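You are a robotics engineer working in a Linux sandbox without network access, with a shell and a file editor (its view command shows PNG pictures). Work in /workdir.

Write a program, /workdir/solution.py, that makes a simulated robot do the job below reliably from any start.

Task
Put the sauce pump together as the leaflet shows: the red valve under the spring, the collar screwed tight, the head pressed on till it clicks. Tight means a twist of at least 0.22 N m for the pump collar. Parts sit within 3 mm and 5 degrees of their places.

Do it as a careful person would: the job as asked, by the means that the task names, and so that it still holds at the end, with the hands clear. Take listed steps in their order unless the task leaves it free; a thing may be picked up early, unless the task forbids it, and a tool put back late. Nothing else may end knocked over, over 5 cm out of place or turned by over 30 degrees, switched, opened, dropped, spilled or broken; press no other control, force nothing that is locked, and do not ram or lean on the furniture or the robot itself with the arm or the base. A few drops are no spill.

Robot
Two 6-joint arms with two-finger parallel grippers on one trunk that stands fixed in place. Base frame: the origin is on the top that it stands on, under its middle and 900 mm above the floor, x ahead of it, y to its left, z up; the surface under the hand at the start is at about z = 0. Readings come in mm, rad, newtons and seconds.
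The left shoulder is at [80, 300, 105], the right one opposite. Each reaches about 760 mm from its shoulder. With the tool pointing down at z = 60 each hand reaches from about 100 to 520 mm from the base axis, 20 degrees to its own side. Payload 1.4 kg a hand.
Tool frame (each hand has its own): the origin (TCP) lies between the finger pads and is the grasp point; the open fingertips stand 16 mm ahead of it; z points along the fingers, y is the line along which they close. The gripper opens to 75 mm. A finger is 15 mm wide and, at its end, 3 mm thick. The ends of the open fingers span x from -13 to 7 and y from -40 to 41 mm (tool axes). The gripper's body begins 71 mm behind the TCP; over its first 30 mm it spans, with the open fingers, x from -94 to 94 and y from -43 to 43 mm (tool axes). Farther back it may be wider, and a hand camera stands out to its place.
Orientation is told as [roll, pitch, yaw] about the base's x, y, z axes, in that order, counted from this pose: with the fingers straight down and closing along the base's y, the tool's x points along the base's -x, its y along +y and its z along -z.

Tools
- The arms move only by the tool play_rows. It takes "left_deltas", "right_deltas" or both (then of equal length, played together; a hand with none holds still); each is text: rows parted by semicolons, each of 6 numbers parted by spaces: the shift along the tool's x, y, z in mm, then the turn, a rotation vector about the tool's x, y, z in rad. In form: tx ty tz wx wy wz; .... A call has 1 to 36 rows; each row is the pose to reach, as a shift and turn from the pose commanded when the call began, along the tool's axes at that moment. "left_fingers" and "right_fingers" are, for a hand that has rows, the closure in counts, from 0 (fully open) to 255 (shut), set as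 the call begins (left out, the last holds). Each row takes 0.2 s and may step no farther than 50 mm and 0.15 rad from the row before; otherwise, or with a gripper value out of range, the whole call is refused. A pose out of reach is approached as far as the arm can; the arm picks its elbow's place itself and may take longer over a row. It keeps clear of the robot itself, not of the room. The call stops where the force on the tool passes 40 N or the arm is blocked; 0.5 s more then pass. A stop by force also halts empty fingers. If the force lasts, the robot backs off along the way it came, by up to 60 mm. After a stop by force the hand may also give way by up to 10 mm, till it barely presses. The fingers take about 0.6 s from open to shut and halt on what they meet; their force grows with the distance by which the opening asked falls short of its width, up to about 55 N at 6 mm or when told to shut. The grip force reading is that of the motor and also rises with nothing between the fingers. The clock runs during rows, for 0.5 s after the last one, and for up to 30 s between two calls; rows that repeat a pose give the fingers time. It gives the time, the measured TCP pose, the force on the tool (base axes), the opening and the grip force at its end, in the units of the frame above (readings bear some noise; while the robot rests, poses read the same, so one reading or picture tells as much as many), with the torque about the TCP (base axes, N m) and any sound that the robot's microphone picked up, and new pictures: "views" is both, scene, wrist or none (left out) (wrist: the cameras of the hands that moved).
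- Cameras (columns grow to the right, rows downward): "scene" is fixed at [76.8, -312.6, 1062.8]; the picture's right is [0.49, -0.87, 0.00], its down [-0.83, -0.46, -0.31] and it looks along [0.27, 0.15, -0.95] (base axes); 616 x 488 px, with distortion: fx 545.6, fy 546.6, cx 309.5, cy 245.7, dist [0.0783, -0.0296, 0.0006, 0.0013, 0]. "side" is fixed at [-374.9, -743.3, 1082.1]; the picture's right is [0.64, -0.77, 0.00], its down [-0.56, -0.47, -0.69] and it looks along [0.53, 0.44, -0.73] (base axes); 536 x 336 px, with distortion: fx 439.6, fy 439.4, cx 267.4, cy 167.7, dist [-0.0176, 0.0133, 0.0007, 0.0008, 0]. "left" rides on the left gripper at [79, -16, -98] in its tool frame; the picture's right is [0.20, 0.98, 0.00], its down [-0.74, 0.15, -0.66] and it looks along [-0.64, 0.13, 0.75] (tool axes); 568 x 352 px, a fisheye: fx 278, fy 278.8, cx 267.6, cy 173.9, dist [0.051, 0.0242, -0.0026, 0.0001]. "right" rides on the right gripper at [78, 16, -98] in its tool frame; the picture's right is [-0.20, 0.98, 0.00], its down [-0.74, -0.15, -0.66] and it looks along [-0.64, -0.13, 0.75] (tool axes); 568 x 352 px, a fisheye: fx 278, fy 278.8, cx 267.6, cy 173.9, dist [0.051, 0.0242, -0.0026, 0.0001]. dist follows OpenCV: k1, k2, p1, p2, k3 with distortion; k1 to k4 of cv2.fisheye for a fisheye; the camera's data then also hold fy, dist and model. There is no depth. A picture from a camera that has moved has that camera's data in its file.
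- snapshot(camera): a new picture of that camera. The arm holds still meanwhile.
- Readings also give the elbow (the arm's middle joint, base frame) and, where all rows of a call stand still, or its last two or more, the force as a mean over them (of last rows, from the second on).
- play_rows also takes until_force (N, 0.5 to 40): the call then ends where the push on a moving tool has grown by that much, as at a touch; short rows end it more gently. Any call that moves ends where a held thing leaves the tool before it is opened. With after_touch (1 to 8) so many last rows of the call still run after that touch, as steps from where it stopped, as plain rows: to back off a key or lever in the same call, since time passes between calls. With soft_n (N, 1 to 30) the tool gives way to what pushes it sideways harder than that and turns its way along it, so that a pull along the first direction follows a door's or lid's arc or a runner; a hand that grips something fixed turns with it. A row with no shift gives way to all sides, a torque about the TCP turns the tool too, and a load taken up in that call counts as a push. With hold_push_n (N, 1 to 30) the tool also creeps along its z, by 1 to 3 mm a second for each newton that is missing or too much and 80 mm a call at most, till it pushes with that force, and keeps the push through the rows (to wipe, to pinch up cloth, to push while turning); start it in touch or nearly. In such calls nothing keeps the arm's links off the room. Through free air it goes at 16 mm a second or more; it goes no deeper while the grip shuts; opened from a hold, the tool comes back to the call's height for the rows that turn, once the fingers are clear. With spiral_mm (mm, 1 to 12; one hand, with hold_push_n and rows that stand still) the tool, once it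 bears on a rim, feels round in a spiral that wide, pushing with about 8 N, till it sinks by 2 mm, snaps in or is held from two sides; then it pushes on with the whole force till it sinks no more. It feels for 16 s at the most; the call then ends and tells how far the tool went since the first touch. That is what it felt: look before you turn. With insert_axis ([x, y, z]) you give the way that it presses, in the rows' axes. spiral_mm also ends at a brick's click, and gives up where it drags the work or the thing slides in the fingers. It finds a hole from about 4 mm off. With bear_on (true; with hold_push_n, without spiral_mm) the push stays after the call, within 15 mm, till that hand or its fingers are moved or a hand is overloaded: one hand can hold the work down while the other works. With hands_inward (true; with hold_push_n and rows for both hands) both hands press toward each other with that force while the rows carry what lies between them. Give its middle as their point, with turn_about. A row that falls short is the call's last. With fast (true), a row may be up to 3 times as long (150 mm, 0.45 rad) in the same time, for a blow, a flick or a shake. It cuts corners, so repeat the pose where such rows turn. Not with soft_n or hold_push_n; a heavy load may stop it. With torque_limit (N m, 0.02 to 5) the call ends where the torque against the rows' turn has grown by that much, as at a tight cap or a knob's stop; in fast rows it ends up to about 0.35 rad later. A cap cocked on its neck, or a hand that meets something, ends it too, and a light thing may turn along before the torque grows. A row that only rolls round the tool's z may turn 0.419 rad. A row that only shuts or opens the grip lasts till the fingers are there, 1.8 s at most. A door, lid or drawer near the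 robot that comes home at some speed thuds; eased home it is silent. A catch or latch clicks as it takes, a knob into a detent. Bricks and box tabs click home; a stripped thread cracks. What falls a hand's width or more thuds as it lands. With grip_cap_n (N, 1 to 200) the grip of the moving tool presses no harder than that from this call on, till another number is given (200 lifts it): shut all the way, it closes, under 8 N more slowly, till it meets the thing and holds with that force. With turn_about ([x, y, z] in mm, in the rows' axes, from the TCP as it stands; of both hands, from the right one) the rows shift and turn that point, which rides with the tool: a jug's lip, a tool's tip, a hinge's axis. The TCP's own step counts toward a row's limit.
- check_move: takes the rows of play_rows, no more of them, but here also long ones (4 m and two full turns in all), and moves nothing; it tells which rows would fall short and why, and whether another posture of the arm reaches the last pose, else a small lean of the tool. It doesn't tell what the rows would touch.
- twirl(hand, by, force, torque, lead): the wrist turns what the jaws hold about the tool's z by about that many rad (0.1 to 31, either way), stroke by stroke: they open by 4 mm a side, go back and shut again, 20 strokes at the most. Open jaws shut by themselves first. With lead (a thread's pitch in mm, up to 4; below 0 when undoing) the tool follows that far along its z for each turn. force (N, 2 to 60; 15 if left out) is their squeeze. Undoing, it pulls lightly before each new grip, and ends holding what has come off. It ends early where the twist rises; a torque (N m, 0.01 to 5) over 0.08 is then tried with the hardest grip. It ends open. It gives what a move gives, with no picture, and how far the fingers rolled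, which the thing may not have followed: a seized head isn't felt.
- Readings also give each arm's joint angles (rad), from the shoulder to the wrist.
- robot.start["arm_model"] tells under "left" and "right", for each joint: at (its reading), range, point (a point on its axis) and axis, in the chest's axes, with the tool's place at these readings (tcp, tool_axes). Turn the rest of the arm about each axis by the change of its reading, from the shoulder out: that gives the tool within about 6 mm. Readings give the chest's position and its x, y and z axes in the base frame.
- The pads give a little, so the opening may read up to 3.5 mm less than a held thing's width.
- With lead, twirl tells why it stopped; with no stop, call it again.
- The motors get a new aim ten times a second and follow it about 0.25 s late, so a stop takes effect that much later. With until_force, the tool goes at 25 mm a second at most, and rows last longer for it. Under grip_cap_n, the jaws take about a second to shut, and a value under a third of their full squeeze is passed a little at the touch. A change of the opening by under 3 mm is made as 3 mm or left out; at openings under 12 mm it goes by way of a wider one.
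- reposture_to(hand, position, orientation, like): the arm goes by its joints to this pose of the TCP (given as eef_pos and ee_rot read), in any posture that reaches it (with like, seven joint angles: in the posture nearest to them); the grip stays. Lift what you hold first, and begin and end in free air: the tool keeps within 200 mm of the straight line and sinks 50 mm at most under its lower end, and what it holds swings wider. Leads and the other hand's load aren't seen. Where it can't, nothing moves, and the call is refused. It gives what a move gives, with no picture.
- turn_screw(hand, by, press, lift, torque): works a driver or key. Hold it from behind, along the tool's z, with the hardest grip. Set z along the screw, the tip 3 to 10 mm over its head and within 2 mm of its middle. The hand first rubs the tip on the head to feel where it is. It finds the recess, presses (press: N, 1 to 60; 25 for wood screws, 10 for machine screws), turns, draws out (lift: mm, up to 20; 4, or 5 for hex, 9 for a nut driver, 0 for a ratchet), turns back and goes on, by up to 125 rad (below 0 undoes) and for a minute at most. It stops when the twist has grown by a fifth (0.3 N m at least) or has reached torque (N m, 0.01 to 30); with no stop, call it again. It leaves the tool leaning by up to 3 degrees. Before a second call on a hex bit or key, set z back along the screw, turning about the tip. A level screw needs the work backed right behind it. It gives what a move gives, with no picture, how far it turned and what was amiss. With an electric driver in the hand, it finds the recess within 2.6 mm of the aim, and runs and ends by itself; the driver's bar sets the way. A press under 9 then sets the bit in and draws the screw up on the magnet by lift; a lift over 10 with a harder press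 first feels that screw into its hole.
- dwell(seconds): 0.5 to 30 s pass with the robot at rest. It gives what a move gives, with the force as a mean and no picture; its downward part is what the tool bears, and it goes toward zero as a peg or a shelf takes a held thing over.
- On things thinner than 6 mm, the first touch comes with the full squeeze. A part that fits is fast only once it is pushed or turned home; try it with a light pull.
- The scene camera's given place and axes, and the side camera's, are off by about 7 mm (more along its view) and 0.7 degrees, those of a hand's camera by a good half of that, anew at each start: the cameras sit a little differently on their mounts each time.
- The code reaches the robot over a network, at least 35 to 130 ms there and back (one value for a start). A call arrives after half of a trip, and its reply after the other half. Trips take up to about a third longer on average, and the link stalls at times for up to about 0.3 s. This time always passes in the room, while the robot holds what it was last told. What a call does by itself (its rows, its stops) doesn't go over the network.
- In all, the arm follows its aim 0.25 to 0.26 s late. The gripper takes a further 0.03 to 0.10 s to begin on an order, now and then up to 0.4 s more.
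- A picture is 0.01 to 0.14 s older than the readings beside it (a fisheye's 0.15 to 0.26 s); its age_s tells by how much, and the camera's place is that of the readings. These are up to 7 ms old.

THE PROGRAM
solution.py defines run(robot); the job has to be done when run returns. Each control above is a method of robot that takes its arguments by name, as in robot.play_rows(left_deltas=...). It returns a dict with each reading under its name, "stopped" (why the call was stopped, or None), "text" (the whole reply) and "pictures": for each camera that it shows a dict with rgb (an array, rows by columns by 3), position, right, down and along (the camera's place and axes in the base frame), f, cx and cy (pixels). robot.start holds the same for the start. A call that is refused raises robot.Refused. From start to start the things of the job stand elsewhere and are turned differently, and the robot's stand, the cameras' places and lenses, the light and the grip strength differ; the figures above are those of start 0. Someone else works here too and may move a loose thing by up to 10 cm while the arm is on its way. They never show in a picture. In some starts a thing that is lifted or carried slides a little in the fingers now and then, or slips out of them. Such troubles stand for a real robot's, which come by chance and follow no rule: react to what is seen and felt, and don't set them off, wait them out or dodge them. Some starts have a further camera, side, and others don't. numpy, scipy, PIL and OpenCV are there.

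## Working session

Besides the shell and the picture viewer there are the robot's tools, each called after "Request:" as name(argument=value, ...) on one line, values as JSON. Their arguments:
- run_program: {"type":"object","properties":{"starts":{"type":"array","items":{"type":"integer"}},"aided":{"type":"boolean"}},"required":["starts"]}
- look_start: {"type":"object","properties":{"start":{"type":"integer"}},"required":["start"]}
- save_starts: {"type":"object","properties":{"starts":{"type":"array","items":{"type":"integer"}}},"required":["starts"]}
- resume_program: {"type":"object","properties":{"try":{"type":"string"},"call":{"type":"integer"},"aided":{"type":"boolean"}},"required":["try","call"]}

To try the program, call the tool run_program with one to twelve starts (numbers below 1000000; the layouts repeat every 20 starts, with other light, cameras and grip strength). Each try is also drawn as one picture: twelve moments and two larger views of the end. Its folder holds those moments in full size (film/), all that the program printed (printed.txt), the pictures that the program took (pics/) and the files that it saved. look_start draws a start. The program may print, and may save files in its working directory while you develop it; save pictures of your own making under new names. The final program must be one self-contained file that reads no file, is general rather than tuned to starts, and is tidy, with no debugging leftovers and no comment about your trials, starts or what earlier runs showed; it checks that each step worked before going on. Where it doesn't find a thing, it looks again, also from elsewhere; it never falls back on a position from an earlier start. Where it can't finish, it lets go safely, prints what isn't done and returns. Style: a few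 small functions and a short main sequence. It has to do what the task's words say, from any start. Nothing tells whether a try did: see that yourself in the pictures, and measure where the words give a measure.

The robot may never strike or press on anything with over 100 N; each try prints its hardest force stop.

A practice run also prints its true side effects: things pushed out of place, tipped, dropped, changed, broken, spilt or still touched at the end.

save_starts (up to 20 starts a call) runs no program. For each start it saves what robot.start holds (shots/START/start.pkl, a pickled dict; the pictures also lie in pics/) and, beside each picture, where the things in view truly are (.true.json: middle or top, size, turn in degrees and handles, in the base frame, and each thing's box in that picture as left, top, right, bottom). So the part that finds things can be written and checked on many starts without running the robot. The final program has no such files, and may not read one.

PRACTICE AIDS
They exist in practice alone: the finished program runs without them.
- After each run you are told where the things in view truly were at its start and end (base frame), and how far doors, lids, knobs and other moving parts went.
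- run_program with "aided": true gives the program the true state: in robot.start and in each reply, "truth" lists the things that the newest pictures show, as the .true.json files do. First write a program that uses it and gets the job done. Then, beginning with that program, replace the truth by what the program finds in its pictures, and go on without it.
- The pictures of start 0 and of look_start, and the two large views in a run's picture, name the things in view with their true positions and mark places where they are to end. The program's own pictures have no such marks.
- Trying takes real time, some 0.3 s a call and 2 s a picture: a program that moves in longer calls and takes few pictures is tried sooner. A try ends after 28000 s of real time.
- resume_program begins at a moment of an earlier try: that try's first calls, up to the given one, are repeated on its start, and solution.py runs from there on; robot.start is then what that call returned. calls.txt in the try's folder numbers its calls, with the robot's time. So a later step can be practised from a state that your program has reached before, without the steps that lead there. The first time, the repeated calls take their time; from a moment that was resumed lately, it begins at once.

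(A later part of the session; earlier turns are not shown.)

```bash
cd /workdir && cat src/g_work.py src/h_main.py
```

```text
# ---------------------------------------------------------------- handling parts

def plan_carry(bench, part):
    """The first carry of the best way to the pump, and whether it ends there or at a stop on the board."""
    @cache
    def stops():
        spots = free_spots(part, bench.board, things)
        return [np.concatenate(column) for column in
                zip(*(stop for spot in spots for stop in stops_at(spot, arms, part, bench.board, grasps, things)))]

    arms, grasps, things, starts = bench.arms, grasps_of(part), bench.things(part), same_poses(part, part.pose)
    taking, step = [ease_at_rest(arms, start, grasps, things) for start in starts], len(SPINS) // part.turns
    at_pump = ease_at_pump(arms, part, bench.crock.pose, grasps, things)
    for steepest, count in ((60, 0), (60, 1), (110, 0), (60, 2), (110, 1), (110, 2)):
        ends = bench.crock.pose @ SPINS[::step]
        putting = spun(np.where(tilt(grasps.tools) > (180 - steepest) * DEG, at_pump, -np.inf))[::step]
        for _ in range(count):
            ends, leaving, retaking = stops()
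            putting = leaving + (retaking + putting.max(0) + grasps.merits).max((1, 2, 3), keepdims=True)
        carry = best_carry(arms, grasps, starts, taking, ends, putting)
        if np.isfinite(carry.score):
            return carry, count == 0
    raise Trouble(f"the {part.name} lies where no hand can take it")


def approach(bench, arm, tool, thing, covers, point):
    """Brings the open hand near a tool pose; returns the move by which its own camera corrects a point of a thing."""
    bench.park(bench.rig.other(arm))
    bench.travel(arm, arm.model.solve(tool @ shift(-BACK_OFF * Z)), opening=75)
    pose, score = glimpse(bench.look(arm.name), thing, point, covers + [bench.board])
    move = place(pose @ shift(point)) - place(thing.pose @ shift(point))
    if score < 0.18 or norm(move) > 9:
        raise Trouble(f"the {thing.name} is not where it was")
    return shift(move)


def close_on(arm, tool, width):
    arm.slide(tool @ shift(-14 * Z), opening=min(75, width + SPARE))
    arm.settle(tool, PINCH, 6)
    arm.grip(0)
    if not -5 < arm.opening() - width < 3:
        raise Trouble("the fingers did not close on the part as they should")


def take(bench, part, carry):
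    arm = carry.arm
    start = approach(bench, arm, carry.start @ carry.tool, part.at(carry.start), bench.covers(part),
                     place(carry.tool @ shift(PINCH))) @ carry.start
    close_on(arm, start @ carry.tool, carry.width)
    hold = inv(arm.pose()) @ start
    arm.load, arm.source, arm.hold = part, start, shift(-Y * place(hold @ carry.tool @ shift(PINCH))[1]) @ hold


def let_go(arm):
    arm.load = None
    arm.grip(min(75, arm.opening() + SPARE))
    arm.slide(arm.pose() @ shift(-BACK_OFF * Z))


def set_down(bench, arm, pose):
    tool = pose @ inv(arm.hold)
    bench.travel(arm, arm.model.solve(shift(LIFT * Z) @ tool))
    arm.settle(shift(12 * Z) @ tool, PINCH)
    arm.lower(shift(-6 * Z) @ tool, PINCH, 5)
    let_go(arm)


def watch(bench, arm, height):
    """Sets the other arm's camera on the pump, at right angles to this arm's."""
    target, other = place(bench.crock.pose @ shift(height * Z)), bench.rig.other(arm)
    side = np.cross(Z, place(arm.pose() @ arm.model.mount) - target)
    side *= np.sign(side @ (place(other.model.links(other.joints())[0]) - target))
    if not bench.take_post(other, target, 22 if height > 150 else 32, 170, side):
        raise Trouble("the other hand cannot watch the pump")


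def both_views(bench, arm):
    return [bench.look(arm.name), bench.look(bench.rig.other(arm).name)]


def sight_part(views, part, pivot, covers):
    """A part's pose in two pictures, of which the second is made to agree with the first; None if they do not show it."""
    for wide in (1, 3):
        pose, _ = glimpse(views[0], part, pivot, covers, 1.5 * wide, 1.5 * wide)
        other, _ = glimpse(views[1], part.at(pose), pivot, covers, 2 + wide, 2 * wide)
        second = views[1].moved(shift(place((pose - other) @ shift(pivot))))
        loose = freedoms((0.7, 0.7, 0.7), (2 * wide, 2 * wide, 2 * (part.turns < 24)), pivot)
        pose, score = fit([views[0], second], part.at(pose), loose, covers, (1, 0.4, 0.15), 0.2)
        if score > 0.27 - 0.02 * wide:
            views[1] = second
            return pose
    return None


def sight_target(bench, views, target, point):
    """Finds a point of a part of the pump in two pictures; the plunger may lean by itself, all else moves as one."""
    covers, wobbly = bench.covers(target), target.name == "plunger"
    for wide in (1, 2.5):
        loose = freedoms(wide * np.array([2.5, 2.5, 1.5]), wide * (2.5 * (X + Y) if wobbly else 1.5 * (target.turns < 24) * Z), 10 * Z)
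        pose, score = fit(views, target, loose, covers)
        if score > 0.22:
            break
    if score < 0.1 or target is bench.crock and norm(place(pose - target.pose)) > 9:
        raise Trouble(f"the {target.name} is not where it was")
    if target is not bench.crock:  # its glaze mirrors the board, so it shows less exactly from here than from above
        seen = [place(glimpse(view, target.at(pose), point, covers, 1.5, wobbly)[0] @ shift(point)) for view in views]
        pose = shift(cross_sights(views, seen) - place(pose @ shift(point))) @ pose
        if wobbly:
            target.pose = pose
        else:
            bench.move_pump(pose @ inv(target.pose))


def sight(bench, arm, gate, entered=False):
    """With both hands' cameras: brings the poses of the held part and of its gate's target up to date, as this arm has them."""
    part, views = arm.load, both_views(bench, arm)
    pose = sight_part(views, part, place(inv(arm.hold) @ shift(PINCH))[2] * Z, bench.covers(part))
    if pose is not None:
        part.pose, arm.hold = pose, inv(arm.pose()) @ pose
        if not entered:
            sight_target(bench, views, bench.parts[gate.target], gate.other * Z)
    elif not entered:
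        raise Trouble(f"the {part.name} is not in the fingers as it should be")


def offset(bench, part, gate):
    """Where the part's rim is, seen from the rim that it has to pass, in the crock's axes."""
    return place(part.pose @ shift(gate.own * Z) - bench.parts[gate.target].pose @ shift(gate.other * Z)) @ bench.crock.pose[:3, :3]


def tool_at(bench, arm, gate, spin, away):
    """The tool's pose that holds the part upright, with its rim this far from the gate's."""
    at_gate = shift(place(bench.parts[gate.target].pose @ shift(gate.other * Z) - bench.crock.pose)) @ bench.crock.pose
    return at_gate @ shift(away - gate.own * Z) @ spin @ inv(arm.hold)


def line_up(bench, arm, gate, spin, away):
    """Brings the held part just over a gate."""
    for within in (0.9, 1.2, 1.5, 1.5):
        goal, point = tool_at(bench, arm, gate, spin, away), place(arm.hold @ shift(gate.own * Z))
        if norm(to_row(inv(arm.pose()) @ goal) / [8, 8, 8, 0.025, 0.025, 0.025]) > 1:
            arm.slide(goal)
        arm.arrive(point, place(goal @ shift(point)))
        sight(bench, arm, gate)
        if norm((offset(bench, arm.load, gate) - away) * [1, 1, 0.25]) < within and tilt(inv(bench.crock.pose) @ arm.load.pose) < 2.5 * DEG:
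            break


def enter(bench, arm, gate, spin, away):
    """Lowers the held part through a gate, feeling about if it meets the rim of a loose fit; tells whether it is through."""
    def lower():
        return arm.lower(tool_at(bench, arm, gate, spin, offset(bench, part, gate) * [1, 1, 0] - gate.depth * Z), point, gate.force)

    part, point = arm.load, place(arm.hold @ shift(gate.own * Z))
    arm.arrive(point, place(tool_at(bench, arm, gate, spin, away) @ shift(point)), HOVER + gate.narrows + 2)
    left, enough = lower(), min(0.45 * gate.depth, 5)
    for radius in (3.5, 5):
        if left > 0.6 * enough and gate.force < 10:
            arm.wiggle(point, radius)
            left = lower()
    sight(bench, arm, gate, entered=True)
    return max(left, offset(bench, part, gate)[2] + gate.depth) < enough


def insert(bench, arm, spin):
    """Leads the held part through its gates, lifting it and looking again whenever it stays on a rim."""
    part = arm.load
    bench.travel(arm, arm.model.solve(bench.crock.pose @ spin @ shift(arrival(part) * Z) @ inv(arm.hold)))
    watch(bench, arm, part.mouth)
    sight(bench, arm, part.gates[0])
    for gate in part.gates:
        for attempt in range(8):
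            away = np.sqrt(max(attempt - 1, 0)) * turn(Z, 2.4 * attempt)[:3, 0] / 2 + (HOVER + gate.blocked * (attempt == 0)) * Z
            turned = spin @ turn(Z, DEG * np.sign(attempt) * (-1) ** attempt * (part.name == "lid"))
            line_up(bench, arm, gate, turned, away)
            if enter(bench, arm, gate, turned, away):
                break
            arm.slide(shift((HOVER + 6 - offset(bench, part, gate)[2]) * bench.rig.up) @ arm.pose())
        else:
            raise Trouble(f"the {part.name} does not go in")


def push_down(bench, arm, spin):
    """Takes the held part down the pump as far as the fingers can, leaves it there and looks how it sits."""
    part, low = arm.load, lowest_hold(arm.load, inv(arm.hold))
    goal = place(inv(bench.crock.pose) @ part.pose) * [1, 1, 0] + (low - (12 if low == part.seat else 4)) * Z
    arm.lower(bench.crock.pose @ shift(goal) @ spin @ inv(arm.hold), place(arm.hold), part.force)
    let_go(arm)
    if part.name not in SUNK:
        inspect(bench, arm, part)


def inspect(bench, arm, part):
    """Finds how a part sits on the pump, against the collar or the lid."""
    mark = bench.parts["collar" if bench.parts["collar"] in bench.fitted else "lid"]
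    watch(bench, arm, (part.seat + part.grips[0][0] + mark.seat + 20) / 2)
    views, pivot, height = both_views(bench, arm), 20 * Z, max(bench.height(part), part.seat)
    if part is not mark:
        part.pose = bench.crock.pose @ turn(Z, yaw(inv(bench.crock.pose) @ part.pose)) @ shift(height * Z)
    pose = sight_part(views, mark, pivot, bench.covers(mark))
    if pose is None:
        raise Trouble(f"the {mark.name} is not where it should be")
    if part is not mark:
        move = shift(place((pose - mark.pose) @ shift(pivot)))
        bench.move_pump(move)
        loose = freedoms((1, 1, 4), (part.lean / 2, part.lean / 2, 3 * (part.turns < 24)), part.middle)
        pose, score = fit(views, part.at(move @ part.pose), loose, bench.covers(part), (1, 0.4, 0.15), 0.3)
        if score < 0.15:
            raise Trouble(f"the {part.name} is not to be seen on the pump")
    part.pose = pose


def bring(bench, part):
    """Puts a loose part on the pump, or else lays it where that can be done from."""
    carry, to_pump = plan_carry(bench, part)
    take(bench, part, carry)
    carry.arm.slide(shift(LIFT * Z) @ carry.arm.pose(), 8)
    if to_pump:
        spin = inv(bench.crock.pose) @ carry.end
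        insert(bench, carry.arm, spin)
        push_down(bench, carry.arm, spin)
    else:
        set_down(bench, carry.arm, carry.end)
        bench.find_again(part)


def push_again(bench, part):
    """Takes a new hold of a part that is on the pump but not home."""
    grasps, things, crock = grasps_of(part), bench.things(part), bench.crock.pose
    start = part.pose if part.turns < 24 else crock @ shift(bench.height(part) * Z)
    end = crock @ turn(Z, yaw(inv(crock) @ start) - wrap(yaw(inv(crock) @ start), 2 * np.pi / part.turns))
    carry = best_carry(bench.arms, grasps, [start], [ease_at_rest(bench.arms, start, grasps, things)],
                       [end], ease_at_pump(bench.arms, part, end, grasps, things)[None])
    if not np.isfinite(carry.score):
        raise Trouble(f"no hand can push the {part.name} home")
    take(bench, part, carry)
    push_down(bench, carry.arm, inv(crock) @ end)


def press(bench, barrel):
    """Presses the barrel home, with the fingertips on its rim."""
    lid, clear, low = bench.parts["lid"], bench.height(barrel) + barrel.length + 20, BARREL_TOP - 6
    options = axis_grasps(bench.arms, bench.crock.pose, (clear + 6, low + 12), 30, bench.things(barrel))
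    arm, tools, scores = max(options, key=lambda option: option[2].max())
    if not np.isfinite(scores.max()):
        raise Trouble("no hand can press on the barrel")
    tool, up = tools[scores.argmax()], bench.rig.up
    bench.move_pump(approach(bench, arm, tool, lid, bench.covers(lid), 20 * Z))
    aim = shift(place(bench.crock.pose - tool @ shift(FINGERTIP))) @ tool
    arm.slide(shift(clear * up) @ aim, opening=24)
    arm.settle(shift((clear - 8) * up) @ aim, FINGERTIP)
    left = arm.lower(shift(low * up) @ aim, FINGERTIP, barrel.force)
    barrel.pose = bench.crock.pose @ shift((low + left - 2 - barrel.length) * Z)
    arm.slide(shift(15 * Z) @ arm.pose())
    arm.slide(arm.pose() @ shift(-35 * Z), opening=75)
    inspect(bench, arm, barrel)


def turn_stroke(arm, path):
    """Turns what the fingers hold along these joints, at last in small steps; tells whether it took a firm twist."""
    path = path + arm.aim - path[0]
    stopped = arm.play([*path[1:], path[-1]], torque_limit=0.3)["stopped"]
    for _ in range(10 if stopped else 0):
        at = norm(path - arm.aim, axis=1).argmin()
        if arm.reading("torque") @ arm.rig.up > TIGHT or at == len(path) - 1:
            break
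        arm.play([arm.aim + (path[at + 1] - path[at]) / 2] * 2, trust=0)
    tight = arm.reading("torque") @ arm.rig.up > TIGHT
    arm.play([arm.joints()] * 2)
    return tight


def screw_tight(bench, collar):
    """Turns the collar stroke by stroke, with the hand leaning past the stem, until it takes a firm twist."""
    def sweep(option):
        runs = np.isfinite(np.tile(option[2], 2))
        lengths = [np.argmin(np.append(runs[start:start + 25], False)) for start in range(72)]
        start = max(range(72), key=lambda start: (lengths[start], np.tile(option[2], 2)[start:start + lengths[start]].sum()))
        return option[0], option[1][np.arange(start, start + lengths[start])[::-1] % 72]

    options = axis_grasps(bench.arms, bench.crock.pose, [127], 58, bench.things(collar))
    arm, tools = max(map(sweep, options), key=lambda option: len(option[1]))
    if len(tools) < 6:
        raise Trouble("no hand has room to turn the collar")
    tools = approach(bench, arm, tools[len(tools) // 2], collar, bench.covers(collar), collar.middle) @ tools
    path = arm.model.solve(tools)
    arm.slide(tools[len(tools) // 2], opening=58)
    for _ in range(int(1700 / (5 * len(tools) - 5))):
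        arm.play(path[norm(path - arm.joints(), axis=1).argmin()::-1])
        arm.settle(tools[0], PINCH)
        arm.grip(0)
        arm.slide(shift(-1.5 * bench.rig.up) @ arm.pose(), trust=0)
        tight = turn_stroke(arm, path)
        arm.grip(58)
        if tight:
            arm.slide(arm.pose() @ shift(-BACK_OFF * Z), opening=75)
            collar.pose = bench.crock.pose @ shift((collar.seat + 1) * Z)
            return arm
    raise Trouble("the collar does not come tight")


def is_home(bench, part):
    local = inv(bench.crock.pose) @ part.pose
    level = abs(local[2, 2]) > np.cos(part.lean * DEG)
    return bench.height(part) < part.seat + part.spare and level and (part.turns > 1 or abs(yaw(local)) < 3 * DEG)


def free_hands(bench):
    """Leaves what a hand holds on the pump if it is there, or else where it came from."""
    for arm in bench.arms:
        arm.ease_off()
        if arm.load and not bench.on_pump(arm.load):
            arm.slide(shift(np.clip(arrival(arm.load) - bench.height(arm.load), 0, LIFT) * Z) @ arm.pose())
            set_down(bench, arm, arm.source)
        elif arm.load or arm.opening() < 70:
            let_go(arm)


def mount(bench, part):
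    """Gets a part into its place, and looks afresh whenever something goes wrong on the way."""
    troubled = False
    for _ in range(10):
        try:
            if troubled:
                free_hands(bench)
                bench.survey_again(part)
            troubled, tight = False, part.name != "collar"
            if not bench.on_pump(part):
                bring(bench, part)
            elif part.name == "barrel":
                press(bench, part)
            elif part.name == "collar" and bench.height(part) < part.free:
                inspect(bench, screw_tight(bench, part), part)
                tight = True
            elif not is_home(bench, part):
                push_again(bench, part)
            if bench.on_pump(part) and is_home(bench, part) and tight:
                bench.fitted.append(part)
                for done in bench.fitted[:-1] if part.name in SUNK else bench.fitted:
                    done.pose = bench.crock.pose @ shift(done.seat * Z)
                return
        except Trouble as trouble:
            print(f"Looking again, as {trouble}.")
            troubled = True
    raise Trouble(f"the {part.name} would not go into its place")
# ---------------------------------------------------------------- the job

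def stand_clear(bench):
    """Lets go of whatever is held and takes the hands away, as far as that can be done."""
    for step in (lambda: free_hands(bench), *(lambda arm=arm: bench.park(arm) for arm in bench.arms)):
        try:
            step()
        except Trouble as trouble:
            print(f"The hands may not be clear, as {trouble}.")


def run(robot):
    bench = Bench(robot)
    steps = list(bench.parts.values())[1:]
    try:
        bench.survey()
        for part in steps:
            mount(bench, part)
        print("The pump is together.")
    except Trouble as trouble:
        print(f"Stopping, as {trouble}. Not done: {', '.join(part.name for part in steps if part not in bench.fitted)}.")
    stand_clear(bench)
```

```bash
cd /workdir && cat exp.py dev.py old/drive.py t_s.py t_w.py t_p.py
```

```text
# dev harness: logging, truth, dumps
import dev,traceback,copy
from dev import *
NAMES={'crock':'sauce crock','lid':'crock lid','barrel':'pump barrel','valve':'foot valve','spring':'return spring','plunger':'pump plunger','collar':'pump collar','head':'pump head'}
S=type('S',(),dict(spy=None,f=None,depth=0,n=0))
def log(*a):
    if S.f is None: S.f=open('log.txt','a')
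    print('%4d'%(S.spy.n if S.spy else 0)+' '*S.depth,*['%.2f'%x if isinstance(x,(float,np.floating)) else np.array2string(x,precision=1) if isinstance(x,np.ndarray) else x for x in a],file=S.f,flush=True)
class Spy:
    def __init__(s,robot): s.r=robot;s.start=robot.start;s.Refused=robot.Refused;s.truth={};s.n=0;s.t=0;s.note(robot.start);S.spy=s
    def note(s,r):
        rings=[t for t in r.get('truth') or [] if t['name']=='portion ring']
        if len(rings)==2: s.truth['rings']=rings
        for t in r.get('truth') or []: s.truth[t['name']]=t
        s.last=r;s.t=r.get('time_s',s.t)
    def __getattr__(s,n):
        if n.startswith('__'): raise AttributeError(n)
        def f(**k):
            if s.t>getattr(S,'until',1e9): S.until=1e9;raise KeyboardInterrupt('out of time')
            r=getattr(s.r,n)(**k);s.n+=1;s.note(r);pickle.dump((s.n,n,k,{a:b for a,b in r.items() if a not in('pictures','truth')}),open('calls.pkl','ab'))
            if any(w in r['text'] for w in('heard','sound','click','thud','crack')): log('HEARD',[l[:80] for l in r['text'].split('\n') if any(w in l for w in('heard','sound','click','thud','crack'))],{k:v for k,v in r.items() if 'sound' in k or 'heard' in k})
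            if r.get('stopped'): log('STOP',r['stopped'][:150])
            return r
        return f
def true_pose(part,t):
    h=max(S.corners[:,2].max() for S in part.solids);y=t['yaw']*DEG
    M=shift(t['centre'])@turn(Z,y-90*DEG*(part.name in('crock','head')))@shift(-h/2*Z)
    return M@shift(-24*X) if part.name=='head' else M
def centre(p,pose=None):
    h=max(S.corners[:,2].max() for S in p.solids);return place((p.pose if pose is None else pose)@shift(h/2*Z+24*X*(p.name=='head')))
def tr(p,pose=None):
    T=S.spy.truth
    if 'ring' in p.name.split():
        L=[t for t in S.spy.last.get('truth') or [] if t['name']=='portion ring']+T.get('rings',[])
        return min(L[:2],key=lambda t:norm(centre(p,pose)-t['centre'])) if L else None
    return T.get(NAMES[p.name])
def vs(p,pose=None):
    pose=p.pose if pose is None else pose
    if pose is None: return 'none'
    t=tr(p,pose);c=centre(p,pose)
    return '%s t%.0f y%.0f'%(c.round(),tilt(pose)/DEG,wrap(yaw(pose)+np.pi/2)/DEG)+(' err %s T t%.0f y%.0f'%((c-t['centre']).round(1),t['tilt'],t['yaw']) if t else '')
def rel(p):
    t=tr(p);c=S.spy.truth.get('sauce crock')
    if not t or not c: return ''
    h=max(S.corners[:,2].max() for S in p.solids);d=np.subtract(t['centre'],c['centre'])+[0,0,50-h/2]
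    if p.name=='head': d=d-turn(Z,(t['yaw']-90)*DEG)[:3,0]*24
    return 'TRUE %s t%.0f dy%.0f'%(d.round(),t['tilt'],wrap(t['yaw']-c['yaw'],90 if p.name=='lid' else 360))
def slim(v): return dict({k:x for k,x in v.__dict__.items() if k!='linear'},maps={})
def vdump(views,name='views.pkl'): pickle.dump([slim(v) for v in views],open(name,'wb'))
def mkview(d):
    v=View(d['camera'],d['picture'],d['pose'],d['joints'],d['hands'],d.get('balance',np.ones(3)));v.__dict__.update(d);return v
def vload(name): return [mkview(d) for d in pickle.load(open(name,'rb'))]
def dump(b,name,views=True,**k):
    st=dict(models={n:(a.drawn_mount,a.model.error,a.slack,a.extra,a.load and a.load.name,a.hold) for n,a in b.rig.arms.items()},scene=b.rig.scene_error,balance=b.rig.balance,board=b.board.pose,poses={n:p.pose for n,p in b.parts.items()},fitted=[p.name for p in b.fitted],truth=S.spy.truth,n=S.spy.n,views=[slim(v) for v in b.views[-30:]] if views else [],**k)
    pickle.dump(st,open(name,'wb'))
def restore(b,name):
    st=pickle.load(open(name,'rb'))
    for n,a in b.rig.arms.items():
        a.drawn_mount,e,a.slack,a.extra,l,a.hold=st['models'][n];a.aim=a.joints();a.model=ArmModel(a.side,a.drawn_mount,e);a.load=l and b.parts[l]
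    b.rig.scene_error=st['scene'];b.rig.balance=st['balance'];b.board=Thing('board',BOARD,st['board']);b.fixtures=fixtures(b.board)
    for n,p in st['poses'].items(): b.parts[n].pose=p
    b.fitted=[b.parts[n] for n in st['fitted']];b.views=[mkview(d) for d in st['views']];return st
def resume(robot,path):
    spy=Spy(robot);spy.start=dict(robot.start,pictures=pickle.load(open('/workdir/shots/0/start.pkl','rb'))['pictures'])
    b=Bench(spy);st=restore(b,'/workdir/runs/'+path);spy.n=st['n'];spy.truth=dict(st['truth'],**spy.truth);return b
def oops():
    t=traceback.format_exc().strip().split('\n');m=('OOPS',[l.strip().split('/')[-1].replace('.py", line','').replace(', in','') for l in t if l.strip().startswith('File') and 'exp.py' not in l][-5:],t[-1]);print(*m);log(*m)
def overlay(v,things,centre,half,size=330,covers=()):
    c=np.array(centre,float);d=c-place(v.pose);r=unit(np.cross(d,Z));u=unit(np.cross(r,d))
    a,b=np.meshgrid(np.linspace(-half,half,size),np.linspace(half,-half,size))
    im=cv2.remap(v.picture['rgb'][:,:,::-1],v.project(c+a[...,None]*r+b[...,None]*u).astype(np.float32),None,cv2.INTER_CUBIC)
    for t,col in zip(things,((0,255,0),(0,0,255),(255,0,255),(0,255,255))):
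        for _,loc,_,_ in t.outline(place(v.pose)):
            P=apply(t.pose,loc);P=P[shown(v,P,list(covers)+[o for o in things if o is not t])]-place(v.pose);P=P*((d@d)/(P@d))[:,None]-d
            for x,y in zip(P@r,P@u): cv2.circle(im,(int(round((x/half+1)*(size-1)/2)),int(round((1-y/half)*(size-1)/2))),1,col,-1)
    return im
def hook(owner,name,after=None,before=None):
    fn=getattr(owner,name,None)
    if fn is None: return
    def g(*a,**k):
        if before: before(*a,**k)
        S.depth+=1
        try: r=fn(*a,**k)
        finally: S.depth-=1
        if after:
            try: after(r,*a,**k)
            except Exception: log('hook failed',name,traceback.format_exc()[-300:])
        return r
    setattr(owner,name,g)
def limit(n):
    S.count=getattr(S,'count',0)+(n=='free_hands')
    if S.count>getattr(S,'most',4): raise KeyboardInterrupt('too many troubles')
def trace():
    G=[];F=[]
    hook(dev,'glimpse',lambda r,v,t,p,c,*a,**k:G.append((v,t,r,p,c)))
    hook(dev,'fit',lambda r,V,t,*a,**k:F.__setitem__(slice(None),[r[1]]))
    def show(b,V,part,t,m,half): cv2.imwrite('s%04d_%s.jpg'%(S.spy.n,part.name.replace(' ','')),mont([overlay(v,[part,t],m,half,300,b.covers(part,t)) for v in V],2))
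    def sight_(r,b,arm,gate,**k):
        part=arm.load;t=b.parts[gate.target];h=gate.other;c=place(t.pose@shift(h*Z));V=S.V;show(b,V,part,t,c+5*Z,80 if part.name=='lid' else 42);p=shift(gate.own*Z)
        log('sight',t.name,S.sc,'%.2f/%.2f'%(G[-2][2][1],G[-1][2][1]),'at',offset(b,part,gate),'t%.1f'%(tilt(part.pose)/DEG),'y%.1f'%(yaw(inv(b.crock.pose)@part.pose)/DEG) if part.turns<24 else '','dp',place(part.pose@p)-place(S.pre['poses'][part.name]@p),'dt',c-place(S.pre['poses'][t.name]@shift(h*Z)),rel(part),'tt%.1f'%(tilt(t.pose)/DEG)+rel(t)[4:] if t.name=='plunger' else '')
    def inspect_(r,b,arm,part):
        t=b.parts['collar' if b.parts['collar'] in b.fitted else 'lid'];show(b,S.V,part,t,(place(t.pose)+place(part.pose@shift(part.length*Z)))/2,75);L=inv(b.crock.pose)@part.pose
        log('INSPECT',S.sc,'%.2f'%F[0],place(L),'t%.1f y%.1f'%(tilt(L)/DEG,yaw(L)/DEG),rel(part))
    def presight(b,arm,gate,**k): S.pre=dict(poses={n:p.pose for n,p in b.parts.items()},hold=arm.hold,fitted=[p.name for p in b.fitted],part=(arm.load or gate).name,gate=arm.load and arm.load.gates.index(gate),k=k);S.b=b
    hook(dev,'sight',sight_,presight);hook(dev,'inspect',inspect_,presight)
    hook(dev,'sight_part',lambda r,V,*a:(setattr(S,'V',V),setattr(S,'sc','%.2f'%F[0]+'!'*(r is None))),lambda *a:pickle.dump(dict(S.pre,views=[slim(v) for v in S.b.views[-2:]]),open('s%04d.pkl'%S.spy.n,'wb')))
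    def appr(r,b,arm,tool,t,c,p):
        v,t,(m,sc),p,c=G[-1];cv2.imwrite('s%04d_app.jpg'%S.spy.n,overlay(v,[t.at(m)],place(t.pose@shift(p)),60,300,c));log('approach',arm.name,t.name,sc,place(r))
    hook(dev,'approach',appr)
    for n in('bring','press','push_again','free_hands','set_down'): hook(dev,n,before=lambda b,*a,n=n:(log(n.upper()),limit(n),n in('press','push_again') and dump(b,'b%04d_%s.pkl'%(S.spy.n,n),False)))
    hook(Bench,'survey_again',before=lambda b,p:(log('SURVEY'),setattr(S,'pre2',{n:q.pose for n,q in b.parts.items()})))
    hook(Bench,'locate',before=lambda b,p,hints=():S.spy.n>150 and dump(b,'l%04d_%s.pkl'%(S.spy.n,p.name.replace(' ','')),hints=hints,pre=getattr(S,'pre2',0)))
    hook(dev,'refit',lambda r,V,p,*a:S.depth<3 and S.spy.n>150 and log('refit',p.name,r[1]))
    hook(dev,'screw_tight',before=lambda b,p:dump(b,'b%04d_screw.pkl'%S.spy.n,False))
    def twist(r,rig,c,**k):
        if getattr(S,'tw',0):
            a=rig.arms['left' if 'left_deltas' in k else 'right'];log('twist',a.reading('torque').round(2).tolist(),'yaw %.0f z %.1f'%(yaw(a.pose())/DEG,a.at(PINCH)[2]),a.reading('ft_force'))
    hook(Rig,'call',twist);hook(dev,'turn_stroke',lambda *a:setattr(S,'tw',0),lambda *a:setattr(S,'tw',1))
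    hook(Arm,'arrive',lambda r,a,p,t,o=0:log('arrive %.0f'%o,a.at(p)-t+o*a.rig.up,'F %.0f'%a.push()))
    hook(dev,'enter',lambda r,*a:log('ENTER',r))
    hook(Arm,'wiggle',lambda r,a,p,rad:log('wiggle',rad,a.at(p)-S.p,a.reading('ft_force')),lambda a,p,*k:setattr(S,'p',a.at(p)))
    hook(dev,'plan_carry',lambda r,b,p:log('plan',p.name,r[1],r[0].arm.name,'score',r[0].score,'lean %.0f h %.0f end t%.0f'%(np.arccos(-r[0].tool[2,2])/DEG,place(r[0].tool@shift(PINCH))[2],tilt(r[0].end)/DEG),vs(p)))
    hook(dev,'close_on',lambda r,arm,t,w:log('closed',arm.opening(),w))
    hook(dev,'mount',before=lambda b,p,*a:(dump(b,'b%04d_%s.pkl'%(S.spy.n,p.name.replace(' ',''))),log('MOUNT',p.name,'cpu %.0f t %.0f'%(time.process_time(),S.spy.t))))
    hook(dev,'insert',before=lambda b,a,e:dump(b,'b%04d_insert.pkl'%S.spy.n,False,spin=e))
    hook(Arm,'lower',lambda r,arm,goal,point,force,*a:log('lower f%.0f left %.1f maxF %.0f'%(force,r,S.F),arm.reading('ft_force'),'off',(place(arm.pose()@shift(point))-place(goal@shift(point)))[:2]),lambda *a:setattr(S,'F',0))
    hook(Arm,'push',lambda r,a:setattr(S,'F',max(getattr(S,'F',0),r)))
    hook(Bench,'locate',lambda r,b,p,*a:log('located',p.name,vs(p)))
    hook(dev,'find',lambda r,V,p,*a:log('find',p.name,[(place(q)[:2].round().tolist(),round(float(s),2)) for q,s in r[:3]]))
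    hook(Bench,'find_label',lambda r,b:log('label',vs(b.crock)))
    hook(dev,'label_shares',lambda r,*a:log('shares',(r*10).round()))
    hook(dev,'screw_tight',lambda r,b,p:log('screwed',r.reading('torque')))
    init=Trouble.__init__;Trouble.__init__=lambda s,m:(init(s,m),log('TROUBLE',m))[0]
def verdict(b):
    for c in('scene','left','right'): b.rig.look(c)
    if S.spy.truth: log('END',*['%s %s;'%(n,rel(p)[5:]) for n,p in b.parts.items() if p.pose is not None and n!='crock'])

def calls(run):
    f=open('/workdir/runs/%s/calls.pkl'%run,'rb');L=[]
    while True:
        try: L.append(pickle.load(f))
        except EOFError: return L
# development helpers: loads src modules into one namespace
os_=__import__("os");os_.environ.update(OMP_NUM_THREADS="1",OPENBLAS_NUM_THREADS="1")
import glob,pickle,os,sys,time
import numpy as np
np.set_printoptions(precision=2,suppress=True,linewidth=170)
for _f in sorted(glob.glob('/workdir/src/*.py')):
    exec(compile(open(_f).read(),_f,'exec'),globals())
cv2.setNumThreads(0)
from mont import mont
import __main__
class Fake:
    class Refused(Exception): pass
    def __init__(s,start): s.start=start
    def snapshot(s,camera): return s.next
def replay(L,pick=lambda r:True):
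    f=Fake(L[0]);rig=Rig(f);V=[]
    for r in L[1:]:
        if 'left_eef_pos' in r:
            rig.reply=r
            for a in rig.arms.values(): a.update()
        for k in r.get('pictures',{}):
            if k!='side' and pick(r): f.next=r;v=rig.look(k);v.tag=r.get('tag');v.truth=r.get('truth');V.append(v)
    return rig,V
def rectify(v,centre,half=(30,30),k=7,up=Z):
    centre=np.array(centre,float);d=centre-place(v.pose);r=unit(np.cross(d,up))
    a,b=np.meshgrid(np.arange(-half[0]*k,half[0]*k)/k,-np.arange(-half[1]*k,half[1]*k)/k)
    px=v.project(centre+a[...,None]*r+b[...,None]*up).astype(np.float32)
    im=cv2.remap(v.picture['rgb'][:,:,::-1],px,None,cv2.INTER_CUBIC)
    for i in range(-half[0]//5*5,half[0]+1,5):
        for j in range(-half[1]//5*5,half[1]+1,5):
            cv2.circle(im,((i+half[0])*k,(half[1]-j)*k),2 if i==0 or j==0 else 1,(0,255,0),-1)
    cv2.putText(im,'el%.0f d%.0f z%.0f'%(np.degrees(np.arcsin(-unit(d)[2])),norm(d),centre[2]),(2,12),0,.45,(255,255,255));return im
import sys;sys.path.insert(0,'/workdir')
from exp import *
def run(robot):
    b=Bench(Spy(robot));trace();S.until=1700;S.most=3
    try:
        b.survey()
        for p in list(b.parts.values())[1:]: dev.mount(b,p)
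        log('DONE t %.0f'%S.spy.t);b.park(*b.arms)
    except BaseException: oops()
    verdict(b)
# replay saved sights: python t_s.py run n n ...
from exp import *
def load(f):
    d=pickle.load(open('runs/%s.pkl'%f,'rb'));V=[mkview(v) for v in d['views']]
    b=Bench.__new__(Bench);b.parts=pump_parts();b.crock=b.parts['crock'];b.views=V
    for n,p in d['poses'].items(): b.parts[n].pose=p
    b.fitted=[b.parts[n] for n in d['fitted']];return b,V,d
def redo(f):
    b,V,d=load(f);part=b.parts[d['part']];tool=V[0].hands[V[0].camera][0];held=d['gate'] is not None
    arm=type('A',(),dict(name=0,hold=d['hold'],load=part if held else None,pose=lambda s:tool))()
    dev.both_views=lambda *a:list(V);dev.watch=lambda *a:0;S.spy.n=int(f[-4:]);os.chdir('v')
    try: dev.sight(b,arm,part.gates[d['gate']],**d['k']) if held else dev.inspect(b,arm,part);im=cv2.imread(glob.glob('s%04d_%s.jpg'%(S.spy.n,part.name.replace(' ','')))[0])
    except Trouble as e: im=mont([overlay(v,[part],place(part.pose),75,300) for v in V],2)
    os.chdir('..');return im
if __name__=='__main__':
    S.spy=type('',(),dict(n=0,truth={},last={}))();S.f=sys.stdout;trace()
    I=[redo(sys.argv[1]+'/s%04d'%int(n)) for n in sys.argv[2:]];cv2.imwrite('v/a.jpg',mont(I,2));os.system('rm -f v/s0*')
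from exp import *
S.spy=type('',(),dict(n=0,truth={},last={}))();S.f=sys.stdout
def offline(path):
    b=Bench(Fake(pickle.load(open('shots/0/start.pkl','rb'))));st=restore(b,'runs/'+path)
    for a in b.arms: a.read_joints=parked(a);a.aim=a.joints()
    b.travel=lambda arm,q,**k:(setattr(arm,'read_joints',q),arm.load and setattr(arm.load,'pose',arm.pose()@arm.hold))
    return b,st
if __name__=='__main__':
  for f in sys.argv[1:]:
    b,st=offline(f[5:]);arm=[a for a in b.arms if a.load][0];part=arm.load
    b.travel(arm,arm.model.solve(b.crock.pose@st['spin']@shift(arrival(part)*Z)@inv(arm.hold)));t0=time.time()
    o=b.rig.other(arm);t=place(b.crock.pose@shift(part.mouth*Z));watch(b,arm,part.mouth)
    e=[place(a.pose()@a.model.mount)-t for a in(arm,o)];c=inv(o.pose()@o.model.mount)@shift(t)
    print(f[5:],part.name,arm.name,'dist %.0f down %.0f angle %.0f'%(norm(e[1]),np.arcsin(unit(e[1])[2])/DEG,np.arccos(unit(e[0][:2])@unit(e[1][:2]))/DEG),'img %.0f %.0f'%tuple(np.arctan2(c[:2,3],c[2,3])/DEG),'%.1fs'%(time.time()-t0))
# offline: find all parts in stored views of 20..39 (cached), then plan all carries
from t_col import *
from t_f import pick,err
from multiprocessing import Pool
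ORDER=['crock','lid','barrel','collar','head','first ring','second ring','valve','spring']
def bench_of(s):
    V,st=load(s);b=Bench(Fake(pickle.load(open('shots/%d/start.pkl'%(s%20),'rb'))));b.board=Thing('board',BOARD,st['board']);b.fixtures=fixtures(b.board)
    for n,a in b.rig.arms.items():
        m=st['models'][n];a.drawn_mount=m[0];a.model=ArmModel(a.side,m[0],m[1]);a.read_joints=parked(a)
    f='v/poses%d.pkl'%s
    if not os.path.exists(f):
        V=pick(V,s);b.parts['plunger'].pose=b.board.pose@shift(PLUNGER_SOCKET);sc={}
        for n in ORDER:
            r=find(V,b.parts[n],b.board,b.covers());b.parts[n].pose,sc[n]=r[0]
        pickle.dump(({n:p.pose for n,p in b.parts.items()},sc),open(f,'wb'))
    P,sc=pickle.load(open(f,'rb'))
    for n,p in P.items(): b.parts[n].pose=p
    g=gauge(st);bad=[]
    for n in ORDER:
        p=b.parts[n];e=min((err(p,p.pose,t,g) for t in(st['truth']['rings'] if 'ring' in n.split() else [tru(st,n)])),key=lambda e:norm(e[0]))
        if norm(e[0])>6 or abs(e[1])>8: bad.append('%s(%.2f) %.0fmm %.0fdeg'%(n,sc[n],norm(e[0]),e[1]))
    return b,bad
def one(s):
    b,bad=bench_of(s);out=[]
    for p in list(b.parts.values())[1:]:
        t0=time.process_time();txt=''
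        try:
            for k in range(3):
                c,ok=plan_carry(b,p);txt+='%s%.0f/%.0f%s'%(c.arm.name[0],c.score,np.arccos(-c.tool[2,2])/DEG,'' if ok else '>%.0f>'%(tilt(c.end)/DEG))
                if ok: break
                p.pose=c.end if tilt(c.end)>1 else resting(p,shift(place(c.end))@turn(Z,yaw(c.end)),b.board)
        except Trouble as e: txt+='FAIL t%.0f'%(tilt(p.pose)/DEG)
        out.append('%s %s%s'%(p.name[:3],txt,' (%.0fs)'%(time.process_time()-t0) if time.process_time()-t0>6 else ''));p.pose=b.crock.pose@shift(p.seat*Z);b.fitted.append(p)
    print(s,'; '.join(out),bad or '',flush=True)
if __name__=='__main__': Pool(2).map(one,eval(sys.argv[1]),1)
```

```bash
cd /workdir && ls runs | grep -E "^04[2-4]" && for d in runs/042_*; do echo $d $(grep -h "MOUNT" $d/log.txt | awk '{printf "%s:%s(c%s,t%s) ", $1,$3,$(NF-2),$NF}'); done; nproc; free -m
```

```text
042_start121
042_start123
042_start124
042_start125
042_start126
042_start128
042_start132
042_start133
042_start136
042_start139
043_start126
044_start126
runs/042_start121 63:lid(c75,t209)
runs/042_start123 71:lid(c70,t226) 103:barrel(c118,t289)
runs/042_start124 64:lid(c65,t194) 112:barrel(c114,t304)
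runs/042_start125
runs/042_start126 56:lid(c51,t152) 86:barrel(c99,t216) 376:valve(c145,t678) 417:spring(c148,t751) 533:plunger(c155,t928) 584:collar(c158,t1001) 734:first(c164,t1327)
runs/042_start128 61:lid(c66,t186) 97:barrel(c116,t259)
runs/042_start132
runs/042_start133 66:lid(c114,t205) 102:barrel(c117,t266)
runs/042_start136 70:lid(c64,t208)
runs/042_start139 58:lid(c48,t152) 93:barrel(c95,t241) 180:valve(c127,t464) 220:spring(c129,t540) 388:plunger(c137,t796) 439:collar(c140,t868) 610:first(c147,t1237) 664:second(c150,t1338) 739:head(c157,t1514)
2
               total        used        free      shared  buff/cache   available
Mem:            3987         393        3595          13         244        3593
Swap:              0           0           0
```

```bash
cd /workdir && cat t_x.py; ls runs/04[2]_*/s*.pkl runs/03[89]_*/s*.pkl | wc -l; du -sh runs; df -h . | tail -1
```

```text
from exp import *
from t_w import offline
for run in('042_start128/b0097_barrel.pkl',):
    b,st=offline(run);p=b.parts['barrel'];print(p.pose.round(2),b.crock.pose[:3,3],b.board.pose[:3,3])
    g=grasps_of(p);T=b.things(p)
    e=ease_at_rest(b.arms,p.pose,g,T)+g.merits;print('rest',np.isfinite(e).sum((1,2)))
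    for a,s,k in zip(*np.nonzero(np.isfinite(e))): print(a,s,'h',place(g.tools[s,k]@shift(PINCH))[2].round(),'lean',((np.pi-tilt(g.tools[s,k]))/DEG).round(),'camup',g.tools[s,k,2,0]>0,e[a,s,k].round(1),end=' | ')
    e2=ease_at_pump(b.arms,p,b.crock.pose,g,T)+g.merits
    for a in(0,1): print('\npump',a,[(int(place(g.tools[0,k]@shift(PINCH))[2].round()),int(((np.pi-tilt(g.tools[0,k]))/DEG).round()*np.sign(g.tools[0,k,2,0]))) for k in np.nonzero(np.isfinite(e2[a]).any(0))[0]])
491
6.2G	runs
/dev/vda        252G  8.2G   73G  11% /
```

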